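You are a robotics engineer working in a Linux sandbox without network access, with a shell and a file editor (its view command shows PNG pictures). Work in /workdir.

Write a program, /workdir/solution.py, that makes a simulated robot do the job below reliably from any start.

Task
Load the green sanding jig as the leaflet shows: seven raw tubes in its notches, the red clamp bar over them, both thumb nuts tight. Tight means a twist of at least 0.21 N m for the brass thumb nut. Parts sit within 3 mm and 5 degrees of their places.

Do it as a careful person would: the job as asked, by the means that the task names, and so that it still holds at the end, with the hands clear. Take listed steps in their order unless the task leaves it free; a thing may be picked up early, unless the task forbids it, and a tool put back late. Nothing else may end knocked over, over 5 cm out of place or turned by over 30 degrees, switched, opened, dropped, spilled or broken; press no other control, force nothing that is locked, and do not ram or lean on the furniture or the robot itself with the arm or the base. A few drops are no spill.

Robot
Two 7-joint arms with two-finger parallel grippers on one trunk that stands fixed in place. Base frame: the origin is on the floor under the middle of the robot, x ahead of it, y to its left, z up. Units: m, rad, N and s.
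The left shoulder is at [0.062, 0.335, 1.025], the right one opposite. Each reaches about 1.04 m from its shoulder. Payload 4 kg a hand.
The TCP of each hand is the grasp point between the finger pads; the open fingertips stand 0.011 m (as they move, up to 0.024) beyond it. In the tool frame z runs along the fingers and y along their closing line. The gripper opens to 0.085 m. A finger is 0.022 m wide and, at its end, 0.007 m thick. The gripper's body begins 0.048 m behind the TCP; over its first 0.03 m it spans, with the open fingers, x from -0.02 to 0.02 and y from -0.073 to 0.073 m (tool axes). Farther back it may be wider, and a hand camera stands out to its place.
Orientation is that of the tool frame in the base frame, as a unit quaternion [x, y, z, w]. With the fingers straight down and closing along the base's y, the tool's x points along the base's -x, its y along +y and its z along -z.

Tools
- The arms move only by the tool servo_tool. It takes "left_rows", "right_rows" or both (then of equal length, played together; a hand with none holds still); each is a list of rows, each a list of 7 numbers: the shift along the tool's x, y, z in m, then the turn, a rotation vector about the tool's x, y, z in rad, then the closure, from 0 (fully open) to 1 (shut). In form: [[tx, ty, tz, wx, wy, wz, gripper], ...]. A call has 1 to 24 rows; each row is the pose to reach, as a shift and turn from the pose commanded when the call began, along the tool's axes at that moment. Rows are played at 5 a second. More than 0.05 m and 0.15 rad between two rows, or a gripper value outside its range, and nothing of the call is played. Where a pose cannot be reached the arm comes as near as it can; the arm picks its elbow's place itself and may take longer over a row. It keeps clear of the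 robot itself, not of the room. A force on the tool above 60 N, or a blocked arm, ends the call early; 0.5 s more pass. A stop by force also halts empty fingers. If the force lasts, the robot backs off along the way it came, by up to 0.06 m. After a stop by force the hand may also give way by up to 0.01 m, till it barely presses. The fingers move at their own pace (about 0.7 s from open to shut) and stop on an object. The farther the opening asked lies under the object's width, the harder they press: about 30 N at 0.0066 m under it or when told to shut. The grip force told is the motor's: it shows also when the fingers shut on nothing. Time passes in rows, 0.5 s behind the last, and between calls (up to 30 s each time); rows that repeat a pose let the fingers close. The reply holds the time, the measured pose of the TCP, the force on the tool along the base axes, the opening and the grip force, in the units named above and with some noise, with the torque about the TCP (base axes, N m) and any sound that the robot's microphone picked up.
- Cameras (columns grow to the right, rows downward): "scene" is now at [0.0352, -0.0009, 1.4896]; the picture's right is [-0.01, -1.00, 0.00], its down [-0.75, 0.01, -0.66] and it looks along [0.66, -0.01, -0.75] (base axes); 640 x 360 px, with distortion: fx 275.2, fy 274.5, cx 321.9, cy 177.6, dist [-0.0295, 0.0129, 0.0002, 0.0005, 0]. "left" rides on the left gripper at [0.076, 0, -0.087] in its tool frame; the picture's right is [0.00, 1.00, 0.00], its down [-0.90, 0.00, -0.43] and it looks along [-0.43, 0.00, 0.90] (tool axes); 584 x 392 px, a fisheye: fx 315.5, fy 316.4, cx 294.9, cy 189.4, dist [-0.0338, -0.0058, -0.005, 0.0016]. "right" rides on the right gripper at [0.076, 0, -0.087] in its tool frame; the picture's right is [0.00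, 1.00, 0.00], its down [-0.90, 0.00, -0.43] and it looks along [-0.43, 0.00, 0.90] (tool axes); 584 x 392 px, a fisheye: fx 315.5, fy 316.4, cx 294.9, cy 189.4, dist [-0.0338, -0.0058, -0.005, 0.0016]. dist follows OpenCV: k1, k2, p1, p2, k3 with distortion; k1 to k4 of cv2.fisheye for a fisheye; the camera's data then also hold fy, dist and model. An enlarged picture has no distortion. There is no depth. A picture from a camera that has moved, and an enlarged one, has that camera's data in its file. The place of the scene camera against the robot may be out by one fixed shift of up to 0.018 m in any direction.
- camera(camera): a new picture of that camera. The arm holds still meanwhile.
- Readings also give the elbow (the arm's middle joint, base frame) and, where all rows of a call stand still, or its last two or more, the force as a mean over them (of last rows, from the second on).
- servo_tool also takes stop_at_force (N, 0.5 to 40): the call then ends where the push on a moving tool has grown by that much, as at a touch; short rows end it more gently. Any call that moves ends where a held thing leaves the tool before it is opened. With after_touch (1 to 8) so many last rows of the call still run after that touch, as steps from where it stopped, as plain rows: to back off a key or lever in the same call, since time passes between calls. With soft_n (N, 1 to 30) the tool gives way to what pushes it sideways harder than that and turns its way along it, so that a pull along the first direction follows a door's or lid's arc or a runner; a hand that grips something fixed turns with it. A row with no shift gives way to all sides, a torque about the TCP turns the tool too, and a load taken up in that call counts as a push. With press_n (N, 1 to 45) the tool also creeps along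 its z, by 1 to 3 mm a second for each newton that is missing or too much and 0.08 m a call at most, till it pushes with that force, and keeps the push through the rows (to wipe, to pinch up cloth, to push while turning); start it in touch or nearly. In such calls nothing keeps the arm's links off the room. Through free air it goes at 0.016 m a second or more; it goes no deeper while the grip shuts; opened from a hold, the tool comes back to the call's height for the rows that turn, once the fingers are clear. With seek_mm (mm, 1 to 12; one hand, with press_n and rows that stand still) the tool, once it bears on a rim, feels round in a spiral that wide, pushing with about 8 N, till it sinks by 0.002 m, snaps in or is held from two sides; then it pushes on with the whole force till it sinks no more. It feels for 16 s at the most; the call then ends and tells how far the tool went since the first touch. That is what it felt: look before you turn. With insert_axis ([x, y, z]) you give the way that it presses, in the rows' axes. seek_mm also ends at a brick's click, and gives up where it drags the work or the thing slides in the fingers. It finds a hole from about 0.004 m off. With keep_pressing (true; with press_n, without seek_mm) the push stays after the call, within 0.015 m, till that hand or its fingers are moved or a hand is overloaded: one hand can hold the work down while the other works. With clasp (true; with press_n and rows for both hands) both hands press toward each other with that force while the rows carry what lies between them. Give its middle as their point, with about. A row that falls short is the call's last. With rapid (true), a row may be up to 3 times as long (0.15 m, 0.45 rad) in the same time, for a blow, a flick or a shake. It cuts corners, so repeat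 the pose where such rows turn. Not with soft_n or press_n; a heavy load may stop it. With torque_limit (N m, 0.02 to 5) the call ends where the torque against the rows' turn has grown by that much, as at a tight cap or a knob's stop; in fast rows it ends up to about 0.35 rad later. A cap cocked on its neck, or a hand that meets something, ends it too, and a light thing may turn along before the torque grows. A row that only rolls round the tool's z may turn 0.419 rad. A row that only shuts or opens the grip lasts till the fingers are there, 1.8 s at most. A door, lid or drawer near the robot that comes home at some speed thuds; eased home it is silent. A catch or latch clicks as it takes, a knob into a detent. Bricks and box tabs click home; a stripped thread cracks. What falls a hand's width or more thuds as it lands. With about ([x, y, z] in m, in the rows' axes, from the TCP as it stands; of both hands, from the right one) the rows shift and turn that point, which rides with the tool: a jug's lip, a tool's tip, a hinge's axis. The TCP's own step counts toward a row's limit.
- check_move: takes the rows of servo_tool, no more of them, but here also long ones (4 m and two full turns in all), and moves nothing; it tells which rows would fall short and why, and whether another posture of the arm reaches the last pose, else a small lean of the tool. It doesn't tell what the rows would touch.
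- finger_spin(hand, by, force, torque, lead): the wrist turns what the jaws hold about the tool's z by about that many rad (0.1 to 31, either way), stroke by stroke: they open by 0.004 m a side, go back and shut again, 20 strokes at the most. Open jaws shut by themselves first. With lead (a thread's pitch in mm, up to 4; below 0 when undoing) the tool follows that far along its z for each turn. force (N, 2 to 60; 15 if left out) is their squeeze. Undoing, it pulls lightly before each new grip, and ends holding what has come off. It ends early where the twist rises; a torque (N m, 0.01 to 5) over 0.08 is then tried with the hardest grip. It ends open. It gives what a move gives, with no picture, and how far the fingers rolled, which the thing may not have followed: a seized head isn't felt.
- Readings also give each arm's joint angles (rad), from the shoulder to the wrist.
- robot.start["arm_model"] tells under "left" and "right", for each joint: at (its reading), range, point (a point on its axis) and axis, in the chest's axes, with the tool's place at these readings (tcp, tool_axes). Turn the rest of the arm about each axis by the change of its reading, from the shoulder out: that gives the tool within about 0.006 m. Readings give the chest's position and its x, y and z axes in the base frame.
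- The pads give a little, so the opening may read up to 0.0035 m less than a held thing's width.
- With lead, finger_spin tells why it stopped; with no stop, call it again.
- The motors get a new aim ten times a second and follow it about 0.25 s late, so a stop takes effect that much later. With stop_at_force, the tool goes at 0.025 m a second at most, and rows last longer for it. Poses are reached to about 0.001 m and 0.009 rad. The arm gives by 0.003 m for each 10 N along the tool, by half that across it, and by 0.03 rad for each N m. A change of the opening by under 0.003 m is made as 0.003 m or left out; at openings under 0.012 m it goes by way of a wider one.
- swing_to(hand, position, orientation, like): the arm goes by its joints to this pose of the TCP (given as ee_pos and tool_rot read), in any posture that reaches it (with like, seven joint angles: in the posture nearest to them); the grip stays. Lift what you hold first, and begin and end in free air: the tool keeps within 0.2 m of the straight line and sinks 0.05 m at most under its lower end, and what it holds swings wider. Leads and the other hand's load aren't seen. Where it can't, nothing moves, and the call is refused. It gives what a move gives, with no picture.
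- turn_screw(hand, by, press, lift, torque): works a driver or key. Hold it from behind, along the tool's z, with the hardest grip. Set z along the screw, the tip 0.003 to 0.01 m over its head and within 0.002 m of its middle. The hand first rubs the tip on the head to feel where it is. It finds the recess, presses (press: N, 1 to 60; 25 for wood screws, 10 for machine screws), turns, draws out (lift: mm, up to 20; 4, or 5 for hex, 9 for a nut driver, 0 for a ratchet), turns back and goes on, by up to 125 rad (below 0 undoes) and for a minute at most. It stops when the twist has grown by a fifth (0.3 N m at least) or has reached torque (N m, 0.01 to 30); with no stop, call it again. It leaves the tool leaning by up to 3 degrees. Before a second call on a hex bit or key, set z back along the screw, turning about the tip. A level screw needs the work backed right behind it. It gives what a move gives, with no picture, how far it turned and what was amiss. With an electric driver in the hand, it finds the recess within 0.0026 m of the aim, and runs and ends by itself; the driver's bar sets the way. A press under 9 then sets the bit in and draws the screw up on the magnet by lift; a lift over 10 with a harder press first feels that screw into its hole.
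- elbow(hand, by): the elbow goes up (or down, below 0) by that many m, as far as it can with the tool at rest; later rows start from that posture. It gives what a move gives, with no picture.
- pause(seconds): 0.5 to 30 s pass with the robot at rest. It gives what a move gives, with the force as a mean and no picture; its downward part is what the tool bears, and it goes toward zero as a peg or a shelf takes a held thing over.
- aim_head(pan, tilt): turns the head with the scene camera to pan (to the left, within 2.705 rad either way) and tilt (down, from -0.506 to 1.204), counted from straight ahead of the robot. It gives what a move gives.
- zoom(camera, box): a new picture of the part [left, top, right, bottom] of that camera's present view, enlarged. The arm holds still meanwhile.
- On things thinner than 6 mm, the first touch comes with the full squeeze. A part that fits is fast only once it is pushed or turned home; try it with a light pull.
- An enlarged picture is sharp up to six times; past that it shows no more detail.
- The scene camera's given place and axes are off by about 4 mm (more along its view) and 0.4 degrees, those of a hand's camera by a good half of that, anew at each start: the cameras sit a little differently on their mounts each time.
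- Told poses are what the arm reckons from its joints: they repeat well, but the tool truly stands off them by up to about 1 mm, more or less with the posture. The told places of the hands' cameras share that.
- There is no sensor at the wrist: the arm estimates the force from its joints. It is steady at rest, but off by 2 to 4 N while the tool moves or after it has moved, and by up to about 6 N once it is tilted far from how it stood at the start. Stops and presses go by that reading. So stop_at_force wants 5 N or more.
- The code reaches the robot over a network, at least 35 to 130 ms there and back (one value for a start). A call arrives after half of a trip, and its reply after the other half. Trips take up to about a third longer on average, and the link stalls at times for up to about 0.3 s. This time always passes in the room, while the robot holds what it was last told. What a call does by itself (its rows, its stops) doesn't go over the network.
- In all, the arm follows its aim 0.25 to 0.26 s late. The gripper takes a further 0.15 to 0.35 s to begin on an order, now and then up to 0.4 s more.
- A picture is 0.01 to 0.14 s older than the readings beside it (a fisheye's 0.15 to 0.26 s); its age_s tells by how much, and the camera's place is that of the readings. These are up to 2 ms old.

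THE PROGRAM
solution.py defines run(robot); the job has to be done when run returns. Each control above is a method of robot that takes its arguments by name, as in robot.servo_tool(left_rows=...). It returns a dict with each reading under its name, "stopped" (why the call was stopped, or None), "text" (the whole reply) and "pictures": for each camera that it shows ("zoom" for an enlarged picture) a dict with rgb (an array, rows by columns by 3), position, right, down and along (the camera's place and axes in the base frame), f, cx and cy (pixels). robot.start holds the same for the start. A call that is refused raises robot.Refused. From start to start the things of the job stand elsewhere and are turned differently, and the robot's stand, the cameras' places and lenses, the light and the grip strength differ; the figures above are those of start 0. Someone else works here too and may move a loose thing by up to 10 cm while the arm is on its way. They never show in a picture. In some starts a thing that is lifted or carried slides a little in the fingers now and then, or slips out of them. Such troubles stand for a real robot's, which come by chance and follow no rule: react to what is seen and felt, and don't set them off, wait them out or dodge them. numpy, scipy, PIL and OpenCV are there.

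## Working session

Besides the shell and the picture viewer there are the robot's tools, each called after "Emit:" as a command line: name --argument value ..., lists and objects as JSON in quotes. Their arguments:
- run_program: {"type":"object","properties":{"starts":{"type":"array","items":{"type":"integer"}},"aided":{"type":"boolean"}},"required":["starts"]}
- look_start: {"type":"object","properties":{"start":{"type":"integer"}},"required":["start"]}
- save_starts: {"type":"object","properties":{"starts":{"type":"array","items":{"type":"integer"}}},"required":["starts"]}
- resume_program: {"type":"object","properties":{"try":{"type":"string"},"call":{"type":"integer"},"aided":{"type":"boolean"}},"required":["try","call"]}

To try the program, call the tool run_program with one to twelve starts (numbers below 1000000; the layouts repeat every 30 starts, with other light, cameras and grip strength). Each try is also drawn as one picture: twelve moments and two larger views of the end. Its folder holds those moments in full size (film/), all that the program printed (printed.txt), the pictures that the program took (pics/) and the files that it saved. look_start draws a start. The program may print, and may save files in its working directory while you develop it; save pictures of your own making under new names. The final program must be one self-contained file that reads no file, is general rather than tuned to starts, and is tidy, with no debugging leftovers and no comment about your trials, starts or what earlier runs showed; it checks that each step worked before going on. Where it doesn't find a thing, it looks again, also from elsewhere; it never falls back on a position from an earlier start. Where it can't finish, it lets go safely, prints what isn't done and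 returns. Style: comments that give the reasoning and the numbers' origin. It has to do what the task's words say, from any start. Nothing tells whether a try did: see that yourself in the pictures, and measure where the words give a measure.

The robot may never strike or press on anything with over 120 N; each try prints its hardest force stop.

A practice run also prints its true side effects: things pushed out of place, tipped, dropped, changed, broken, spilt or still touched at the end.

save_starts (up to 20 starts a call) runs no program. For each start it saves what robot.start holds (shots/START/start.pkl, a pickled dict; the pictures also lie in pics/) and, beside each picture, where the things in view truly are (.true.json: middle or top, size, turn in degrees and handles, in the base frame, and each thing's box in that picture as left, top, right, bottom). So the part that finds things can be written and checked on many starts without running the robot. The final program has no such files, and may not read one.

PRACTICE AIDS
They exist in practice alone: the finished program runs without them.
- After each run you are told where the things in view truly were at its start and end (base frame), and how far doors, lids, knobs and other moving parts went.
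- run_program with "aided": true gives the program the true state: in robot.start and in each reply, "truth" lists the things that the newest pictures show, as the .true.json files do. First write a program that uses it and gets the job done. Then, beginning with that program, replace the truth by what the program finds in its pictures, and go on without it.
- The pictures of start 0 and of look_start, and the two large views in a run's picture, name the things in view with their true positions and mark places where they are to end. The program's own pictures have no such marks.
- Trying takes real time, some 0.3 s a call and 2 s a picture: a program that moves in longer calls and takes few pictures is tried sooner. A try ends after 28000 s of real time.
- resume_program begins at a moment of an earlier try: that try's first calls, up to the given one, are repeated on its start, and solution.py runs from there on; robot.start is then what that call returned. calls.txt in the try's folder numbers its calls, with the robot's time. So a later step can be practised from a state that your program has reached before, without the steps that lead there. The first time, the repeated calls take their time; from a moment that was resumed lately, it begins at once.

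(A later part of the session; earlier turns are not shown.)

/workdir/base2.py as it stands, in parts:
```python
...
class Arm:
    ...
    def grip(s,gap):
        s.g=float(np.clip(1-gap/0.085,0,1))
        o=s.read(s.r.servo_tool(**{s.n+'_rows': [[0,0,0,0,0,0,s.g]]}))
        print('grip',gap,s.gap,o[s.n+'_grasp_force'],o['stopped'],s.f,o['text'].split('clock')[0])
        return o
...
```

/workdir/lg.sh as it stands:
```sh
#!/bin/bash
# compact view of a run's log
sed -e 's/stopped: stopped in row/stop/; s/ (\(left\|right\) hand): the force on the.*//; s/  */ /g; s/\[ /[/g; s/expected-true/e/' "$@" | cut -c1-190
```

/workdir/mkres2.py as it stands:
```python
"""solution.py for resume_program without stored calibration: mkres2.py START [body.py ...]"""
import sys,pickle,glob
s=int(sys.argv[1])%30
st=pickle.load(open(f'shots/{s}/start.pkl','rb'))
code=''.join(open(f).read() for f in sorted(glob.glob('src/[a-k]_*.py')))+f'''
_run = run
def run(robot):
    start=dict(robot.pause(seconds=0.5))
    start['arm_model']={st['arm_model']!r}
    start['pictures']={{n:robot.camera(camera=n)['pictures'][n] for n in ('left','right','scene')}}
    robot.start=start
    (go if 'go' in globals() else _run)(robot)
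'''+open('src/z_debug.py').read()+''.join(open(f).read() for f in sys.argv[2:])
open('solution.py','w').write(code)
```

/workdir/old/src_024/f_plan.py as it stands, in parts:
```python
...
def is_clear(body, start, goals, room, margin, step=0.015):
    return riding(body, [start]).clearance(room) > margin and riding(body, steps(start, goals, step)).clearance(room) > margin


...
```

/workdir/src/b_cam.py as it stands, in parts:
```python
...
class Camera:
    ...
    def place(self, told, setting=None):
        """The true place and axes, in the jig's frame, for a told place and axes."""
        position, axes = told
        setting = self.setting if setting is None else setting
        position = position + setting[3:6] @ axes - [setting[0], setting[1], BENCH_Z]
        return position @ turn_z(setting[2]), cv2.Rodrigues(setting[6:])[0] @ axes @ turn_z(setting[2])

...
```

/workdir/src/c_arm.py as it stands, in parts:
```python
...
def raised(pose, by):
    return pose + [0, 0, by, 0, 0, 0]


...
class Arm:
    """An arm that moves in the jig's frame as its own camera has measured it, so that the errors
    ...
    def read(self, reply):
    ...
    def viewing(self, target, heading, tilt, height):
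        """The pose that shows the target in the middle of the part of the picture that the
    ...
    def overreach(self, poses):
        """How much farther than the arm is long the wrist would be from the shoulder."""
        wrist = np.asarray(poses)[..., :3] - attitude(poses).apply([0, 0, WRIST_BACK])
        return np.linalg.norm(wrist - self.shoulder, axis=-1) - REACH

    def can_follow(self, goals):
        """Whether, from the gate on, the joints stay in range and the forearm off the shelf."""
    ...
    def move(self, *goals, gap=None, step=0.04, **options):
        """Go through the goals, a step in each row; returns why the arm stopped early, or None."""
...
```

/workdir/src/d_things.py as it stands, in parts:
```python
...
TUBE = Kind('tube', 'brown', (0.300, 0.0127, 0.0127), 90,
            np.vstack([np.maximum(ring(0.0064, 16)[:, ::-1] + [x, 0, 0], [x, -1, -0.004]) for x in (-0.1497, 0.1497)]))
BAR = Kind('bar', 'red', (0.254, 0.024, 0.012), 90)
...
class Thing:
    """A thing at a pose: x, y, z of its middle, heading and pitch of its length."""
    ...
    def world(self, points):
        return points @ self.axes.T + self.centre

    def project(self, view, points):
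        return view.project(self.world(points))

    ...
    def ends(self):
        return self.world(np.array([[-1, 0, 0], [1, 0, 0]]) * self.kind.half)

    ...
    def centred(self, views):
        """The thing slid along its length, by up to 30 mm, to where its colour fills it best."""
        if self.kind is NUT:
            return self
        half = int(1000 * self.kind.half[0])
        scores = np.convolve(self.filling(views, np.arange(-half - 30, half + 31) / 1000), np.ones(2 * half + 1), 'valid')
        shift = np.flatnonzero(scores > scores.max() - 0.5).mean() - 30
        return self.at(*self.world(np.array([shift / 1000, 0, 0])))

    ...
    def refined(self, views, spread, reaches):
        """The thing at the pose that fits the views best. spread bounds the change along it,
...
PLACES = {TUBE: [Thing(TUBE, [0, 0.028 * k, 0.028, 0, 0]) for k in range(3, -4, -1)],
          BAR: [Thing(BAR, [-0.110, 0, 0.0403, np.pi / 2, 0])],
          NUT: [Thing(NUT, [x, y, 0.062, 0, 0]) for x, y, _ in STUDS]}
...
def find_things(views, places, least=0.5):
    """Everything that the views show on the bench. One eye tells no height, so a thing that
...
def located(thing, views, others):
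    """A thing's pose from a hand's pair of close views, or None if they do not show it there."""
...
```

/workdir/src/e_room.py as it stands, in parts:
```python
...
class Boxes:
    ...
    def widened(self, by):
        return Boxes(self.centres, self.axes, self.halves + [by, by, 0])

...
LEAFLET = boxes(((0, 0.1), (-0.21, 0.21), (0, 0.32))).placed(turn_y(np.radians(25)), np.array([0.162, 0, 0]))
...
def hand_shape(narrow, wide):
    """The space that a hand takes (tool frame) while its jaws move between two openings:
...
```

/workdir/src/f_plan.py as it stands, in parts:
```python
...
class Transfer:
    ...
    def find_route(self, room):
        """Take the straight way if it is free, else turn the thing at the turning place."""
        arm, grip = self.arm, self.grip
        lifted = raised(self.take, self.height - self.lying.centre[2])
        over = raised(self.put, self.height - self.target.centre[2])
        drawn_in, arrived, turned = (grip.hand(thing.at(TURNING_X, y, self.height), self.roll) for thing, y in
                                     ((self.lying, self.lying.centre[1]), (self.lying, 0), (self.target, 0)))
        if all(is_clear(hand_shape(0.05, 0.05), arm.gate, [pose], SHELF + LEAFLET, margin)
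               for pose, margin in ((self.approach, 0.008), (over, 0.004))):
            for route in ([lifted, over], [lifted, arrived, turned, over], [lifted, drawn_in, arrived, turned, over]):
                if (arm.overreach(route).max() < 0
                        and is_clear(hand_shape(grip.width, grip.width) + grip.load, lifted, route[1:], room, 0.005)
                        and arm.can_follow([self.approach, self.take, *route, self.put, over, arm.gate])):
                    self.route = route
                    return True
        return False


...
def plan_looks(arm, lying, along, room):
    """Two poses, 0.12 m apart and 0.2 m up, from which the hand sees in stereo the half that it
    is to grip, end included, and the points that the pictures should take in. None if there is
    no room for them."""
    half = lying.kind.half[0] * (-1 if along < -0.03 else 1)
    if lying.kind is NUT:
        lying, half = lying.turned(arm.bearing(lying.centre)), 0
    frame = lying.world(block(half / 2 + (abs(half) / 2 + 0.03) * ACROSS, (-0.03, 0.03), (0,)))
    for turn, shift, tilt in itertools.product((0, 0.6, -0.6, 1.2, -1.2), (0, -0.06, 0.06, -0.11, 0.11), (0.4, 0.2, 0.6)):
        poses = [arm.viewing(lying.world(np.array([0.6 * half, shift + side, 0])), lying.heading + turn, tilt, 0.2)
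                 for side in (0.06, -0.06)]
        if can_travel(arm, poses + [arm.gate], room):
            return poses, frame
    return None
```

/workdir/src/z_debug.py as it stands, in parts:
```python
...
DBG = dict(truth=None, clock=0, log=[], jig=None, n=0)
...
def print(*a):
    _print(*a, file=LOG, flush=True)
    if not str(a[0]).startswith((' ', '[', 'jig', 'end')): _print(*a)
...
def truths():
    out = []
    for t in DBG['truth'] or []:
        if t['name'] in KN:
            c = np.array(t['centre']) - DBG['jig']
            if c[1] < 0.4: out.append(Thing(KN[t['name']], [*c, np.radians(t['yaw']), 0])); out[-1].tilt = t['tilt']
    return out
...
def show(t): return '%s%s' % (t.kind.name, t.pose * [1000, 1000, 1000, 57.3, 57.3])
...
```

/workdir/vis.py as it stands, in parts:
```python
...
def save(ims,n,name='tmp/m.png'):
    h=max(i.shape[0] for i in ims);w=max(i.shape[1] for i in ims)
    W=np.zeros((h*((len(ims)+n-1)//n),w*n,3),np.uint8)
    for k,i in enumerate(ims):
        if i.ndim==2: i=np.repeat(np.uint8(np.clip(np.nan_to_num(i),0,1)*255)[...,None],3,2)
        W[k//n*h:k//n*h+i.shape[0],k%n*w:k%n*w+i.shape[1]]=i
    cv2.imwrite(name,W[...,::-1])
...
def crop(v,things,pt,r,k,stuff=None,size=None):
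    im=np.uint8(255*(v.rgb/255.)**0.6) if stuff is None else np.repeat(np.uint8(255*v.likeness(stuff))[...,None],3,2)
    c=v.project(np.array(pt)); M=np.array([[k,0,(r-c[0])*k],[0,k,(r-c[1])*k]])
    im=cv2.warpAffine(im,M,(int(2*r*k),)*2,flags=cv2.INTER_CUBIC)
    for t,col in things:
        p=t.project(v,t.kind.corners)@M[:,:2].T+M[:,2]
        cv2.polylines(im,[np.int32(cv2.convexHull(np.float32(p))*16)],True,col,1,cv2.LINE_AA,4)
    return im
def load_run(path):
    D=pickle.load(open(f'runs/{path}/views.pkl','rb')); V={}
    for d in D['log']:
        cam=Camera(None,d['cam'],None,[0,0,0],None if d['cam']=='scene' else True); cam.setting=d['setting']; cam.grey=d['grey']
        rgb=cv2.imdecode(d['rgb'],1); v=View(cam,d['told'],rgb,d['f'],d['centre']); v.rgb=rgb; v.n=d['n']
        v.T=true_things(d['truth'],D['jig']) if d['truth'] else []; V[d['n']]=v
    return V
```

View /workdir/tmp/m.png

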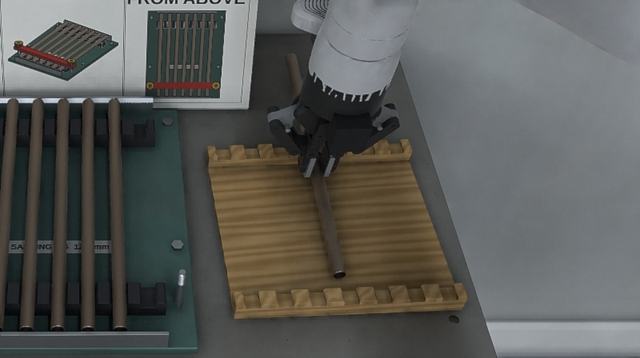

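```bash
cd /workdir
cat > t26.py <<'E'
exec(open('vis.py').read())
V=load_run('046_start430'); things=find_things([V[157],V[158]],PLACES[TUBE]+PLACES[BAR])
t=[t for t in things if t.kind is TUBE and t.centre[1]<-0.2][0]; views=[V[161],V[163]]
true=Thing(TUBE,[0.073,-0.265,0.022,0.035,0.064])
rough=t.refined(t.views+views,[0.01,0.01,0.01,0.03,0.04],(0.012,0.008,0.005)); print(rough.pose*1000); rough=rough.centred(views); print(rough.pose*1000)
r=located(t,views,things); print(r.pose*1000)
ims=[]
for v in views:
    e=true.ends[0]; rad=0.04/np.linalg.norm(v.eye-e)*v.f
    print(v.project(true.ends),v.rgb.shape,v.last_row)
    for stuff in (None,'brown'): ims.append(crop(v,[(r,(255,0,0))],e,rad,130/rad,stuff)[:258,:258])
save(ims,4)
E
python3 t26.py
```

```text
[  72.97 -265.11   22.88   27.99   52.36]
[  57.5  -265.54   22.06   27.99   52.36]
[  57.47 -265.86   22.68   24.96   58.03]
[[ 263.89  410.3 ]
 [ 331.56 -632.81]] (584, 584, 3) 417.80199999999996
[[ 338.09  409.13]
 [ 220.7  -632.47]] (584, 584, 3) 417.569
```

View /workdir/tmp/m.png

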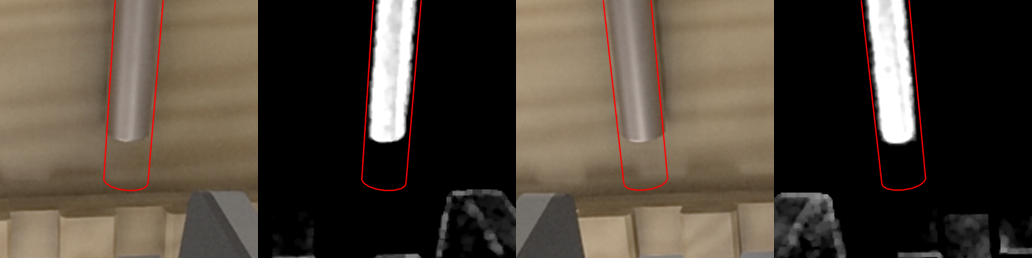

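```bash
cd /workdir && python3 - <<'E'
p='src/d_things.py'; s=open(p).read()
s=s.replace('''        """The thing slid along its length, by up to 30 mm, to where its colour fills it best."""''',
'''        """The thing slid along its length, by up to 30 mm, to where its colour fills it best. Of
        equally good places the nearest counts, since an end may be out of sight."""''')
s=s.replace('''        shift = np.flatnonzero(scores > scores.max() - 0.5).mean() - 30
''','''        shift = min(np.flatnonzero(scores > scores.max() - 0.5) - 30, key=abs)
''')
open(p,'w').write(s)
p='src/f_plan.py'; s=open(p).read()
s=s.replace('''        """Take the straight way if it is free, else turn the thing at the turning place."""''',
'''        """Take the straight way if it is free, else turn the thing at the turning place. The
        leaflet stands loose, so a way that passes near it comes last."""''')
a=s.index("            for route in ([lifted, over]"); b=s.index("                    self.route = route")
s=s[:a]+'''            straight, bent = [lifted, over], [lifted, arrived, turned, over]
            body = hand_shape(grip.width, grip.width) + grip.load
            for route, berth in ((straight, 0.025), (bent, 0.025), ([lifted, drawn_in, *bent[1:]], 0), (bent, 0), (straight, 0)):
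                if (arm.overreach(route).max() < 0 and is_clear(body, lifted, route[1:], room + LEAFLET.widened(berth), 0.005)
                        and arm.can_follow([self.approach, self.take, *route, self.put, over, arm.gate])):
'''+s[b:]
s=s.replace('''        poses = [arm.viewing(lying.world(np.array([0.6 * half, shift + side, 0])), lying.heading + turn, tilt, 0.2)
                 for side in (0.06, -0.06)]''','''        poses = [arm.viewing(lying.world(np.array([aim, shift + side, 0])), lying.heading + turn, tilt, 0.2)
                 for side in (0.06, -0.06)]''')
s=s.replace('''    for turn, shift, tilt in itertools.product((0, 0.6,''','''    aim = half * (0.6 if half > 0 else 0.85)   # the fingers would hide what lies beyond its near end
    for turn, shift, tilt in itertools.product((0, 0.6,''')
open(p,'w').write(s)
E
python3 t26.py | head -3
cat > tmp/e5.py <<'E'
def go(robot):
    DBG['jig'] = np.array([.685, -.022, .74]); arm = Arm(robot, 'right', (.685, -.022, 0)); arm.closure = 1.0
    p = arm.pose
    for k in range(1, 12):
        r = arm.move(raised(p, -0.002 * k), step=0.002, stop_at_force=6); o = robot.camera(camera='right'); o2 = robot.pause(seconds=0.5)
        print(' ', k, arm.pose * [1000, 1000, 1000, 57.3, 57.3, 57.3], np.array(o2['right_force']), [show(t) for t in truths() if t.kind is TUBE and t.centre[0] > 0.05], r and r[:90])
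        if r: break
    robot.camera(camera='scene')
E
python3 mkres2.py 413 tmp/e5.py
```

```text
[  72.99 -265.11   22.87   27.97   52.32]
[  71.99 -265.14   22.82   27.97   52.32]
[  72.1  -265.55   23.36   24.45   56.67]
```

Emit:
resume_program --try "045_start413" --call 72 --aided true

```text
start 413: the program ran to its end; ended at 157 s after 26 calls; force stops 0; side effects: sj tube5 is still touched; picture: runs/047_start413/film.png
truly, at the start (base frame, m): raw tube middle [0.672, -0.375, 0.762], turned -1.0 degrees; raw tube middle [0.672, -0.344, 0.762], turned -1.0 degrees; raw tube middle [0.673, -0.313, 0.762], turned -1.0 degrees; raw tube middle [0.674, -0.282, 0.762], turned -1.0 degrees; raw tube middle [0.674, -0.251, 0.762], turned -1.0 degrees; raw tube middle [0.77, -0.017, 0.756], turned -91.0 degrees; raw tube middle [0.635, 0.069, 0.757], turned 120.0 degrees; red clamp bar middle [0.637, 0.172, 0.746], turned -4.0 degrees; brass thumb nut middle [0.662, 0.263, 0.748], turned 133.0 degrees; brass thumb nut middle [0.837, 0.239, 0.748], turned -22.0 degrees; long wooden cradle middle [0.674, -0.282, 0.751], turned -1.0 degrees
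truly, at the end (base frame, m): raw tube middle [0.672, -0.375, 0.762], turned -1.0 degrees; raw tube middle [0.672, -0.344, 0.762], turned -1.0 degrees; raw tube middle [0.673, -0.313, 0.762], turned -1.0 degrees; raw tube middle [0.674, -0.282, 0.762], turned -1.0 degrees; raw tube middle [0.674, -0.251, 0.762], turned -1.0 degrees; raw tube middle [0.77, -0.017, 0.756], turned -91.0 degrees; raw tube middle [0.674, -0.189, 0.762], turned -1.0 degrees; red clamp bar middle [0.637, 0.172, 0.746], turned -4.0 degrees; brass thumb nut middle [0.662, 0.263, 0.748], turned 133.0 degrees; brass thumb nut middle [0.837, 0.239, 0.748], turned -22.0 degrees; leaflet middle [0.919, -0.022, 0.885], turned -90.0 degrees; long wooden cradle middle [0.674, -0.282, 0.751], turned -1.0 degrees
```

```bash
cd /workdir && ./lg.sh runs/047_start413/log.txt | cut -c1-170 | head -12; sed -n '70,76p' runs/045_start413/calls.txt; ls runs/047_start413/pics | tail -3
```

```text
 1 [84.2 -65.7 54.9 89.1 17. 0.1] [-0.1 -0.4 1. ] ['tube[85. 5. 16. -91. 0.]'] None
 2 [84.2 -65.5 53. 89.1 17. 0.1] [0.1 -1. 1.5] ['tube[85. 5. 16. -91. 0.]'] None
 3 [84.2 -65.6 50.8 89.1 17. 0.1] [1.5 -0.4 1.5] ['tube[85. 5. 16. -91. 0.]'] None
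 4 [84.2 -65.4 48.5 89.1 17. 0.1] [0.3 -1.4 2.4] ['tube[85. 5. 16. -91. 0.]'] None
 5 [84.4 -65.5 48. 89.2 17. 0. ] [0.4 -0.3 4. ] ['tube[85. 5. 16. -91. 0.]'] None
 6 [84.4 -65.8 48. 89.2 17.1 -0. ] [-0.3 -0.5 6.5] ['tube[85. 5. 16. -91. 0.]'] None
 [23] stop 4
 7 [84.3 -65.9 48.1 89.2 17. -0.1] [0.2 -0.5 2.2] ['tube[85. 5. 16. -91. 0.]'] stopped in row 4
end t 157 real 18 ['tube[-13. -353. 22. -1. 0.]', 'tube[-13. -322. 22. -1. 0.]', 'tube[-12. -291. 22. -1. 0.]', 'tube[-11. -260. 22. -1. 0.]', 'tube[-11. -229. 22. -1. 0.
70 131.1 s servo_tool
71 135.6 s servo_tool
72 138.9 s servo_tool
73 141.6 s servo_tool
74 144.0 s servo_tool
75 149.5 s servo_tool
76 151.7 s servo_tool
117_right.png
120_scene.json
120_scene.png
```

```bash
cd /workdir && cat > solution.py <<'E'
def run(robot):
    s = robot.start
    print({k: s[k] for k in ('right_ee_pos', 'right_force', 'right_finger_gap', 'stopped')})
    o = robot.camera(camera='right')
    print([(t['centre'], t['tilt']) for t in o['truth'] if t['name'] == 'raw tube' and t['centre'][0] > 0.74])
E
```

```text
(no output)
```

Emit:
resume_program --try "045_start413" --call 73 --aided true

```text
start 413: the program ran to its end; ended at 142 s after 1 calls; force stops 1, the hardest at 60 N; side effects: sj tube5 is still touched; picture: runs/048_start413/film.png
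truly, at the start (base frame, m): raw tube middle [0.672, -0.375, 0.762], turned -1.0 degrees; raw tube middle [0.672, -0.344, 0.762], turned -1.0 degrees; raw tube middle [0.673, -0.313, 0.762], turned -1.0 degrees; raw tube middle [0.674, -0.282, 0.762], turned -1.0 degrees; raw tube middle [0.674, -0.251, 0.762], turned -1.0 degrees; raw tube middle [0.77, -0.017, 0.756], turned -91.0 degrees; raw tube middle [0.635, 0.069, 0.757], turned 120.0 degrees; red clamp bar middle [0.637, 0.172, 0.746], turned -4.0 degrees; brass thumb nut middle [0.662, 0.263, 0.748], turned 133.0 degrees; brass thumb nut middle [0.837, 0.239, 0.748], turned -22.0 degrees; long wooden cradle middle [0.674, -0.282, 0.751], turned -1.0 degrees
truly, at the end (base frame, m): raw tube middle [0.672, -0.375, 0.762], turned -1.0 degrees; raw tube middle [0.672, -0.344, 0.762], turned -1.0 degrees; raw tube middle [0.673, -0.313, 0.762], turned -1.0 degrees; raw tube middle [0.674, -0.282, 0.762], turned -1.0 degrees; raw tube middle [0.674, -0.251, 0.762], turned -1.0 degrees; raw tube middle [0.771, -0.018, 0.756], turned -91.0 degrees; raw tube middle [0.674, -0.189, 0.762], turned -1.0 degrees; red clamp bar middle [0.637, 0.172, 0.746], turned -4.0 degrees; brass thumb nut middle [0.662, 0.263, 0.748], turned 133.0 degrees; brass thumb nut middle [0.837, 0.239, 0.748], turned -22.0 degrees; leaflet middle [0.919, -0.022, 0.885], turned -90.0 degrees; long wooden cradle middle [0.674, -0.282, 0.751], turned -1.0 degrees
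{'right_ee_pos': [0.7708, -0.0889, 0.7878], 'right_force': [0.5, -1.1, 3.3], 'right_finger_gap': 0.0, 'stopped': 'stopped in row 11 (right hand): the force on the tool passed its limit at 60 N (the readings are from after the stop); the commanded pose is now the measured one'}
[([0.771, -0.018, 0.756], 1)]
```

```bash
cd /workdir && ls && wc -l src/* && cat mk.sh
```

```text
__pycache__
base.py
base2.py
dev.py
lg.sh
mk.sh
mkres.py
mkres2.py
mont.py
ok.py
old
pics
runs
shots
sm.sh
solution.py
src
start0
t1.py
t10.py
t11.py
t12.py
t13.py
t14.py
t15.py
t16.py
t17.py
t18.py
t2.py
t20.py
t21.py
t22.py
t23.py
t24.py
t25.py
t26.py
t3.py
t4.py
t5.py
t6.py
t7.py
t8.py
t9.py
t_ba.py
t_kin.py
tmp
vis.py
   59 src/a_head.py
  262 src/b_cam.py
  222 src/c_arm.py
  248 src/d_things.py
   87 src/e_room.py
  206 src/f_plan.py
  362 src/g_job.py
   64 src/t_collect.py
   26 src/t_geo.py
  128 src/z_debug.py
 1664 total
#!/bin/bash
cd /workdir; cat src/[a-k]_*.py "$@" > solution.py; python3 -m py_compile solution.py && wc -l solution.py
```

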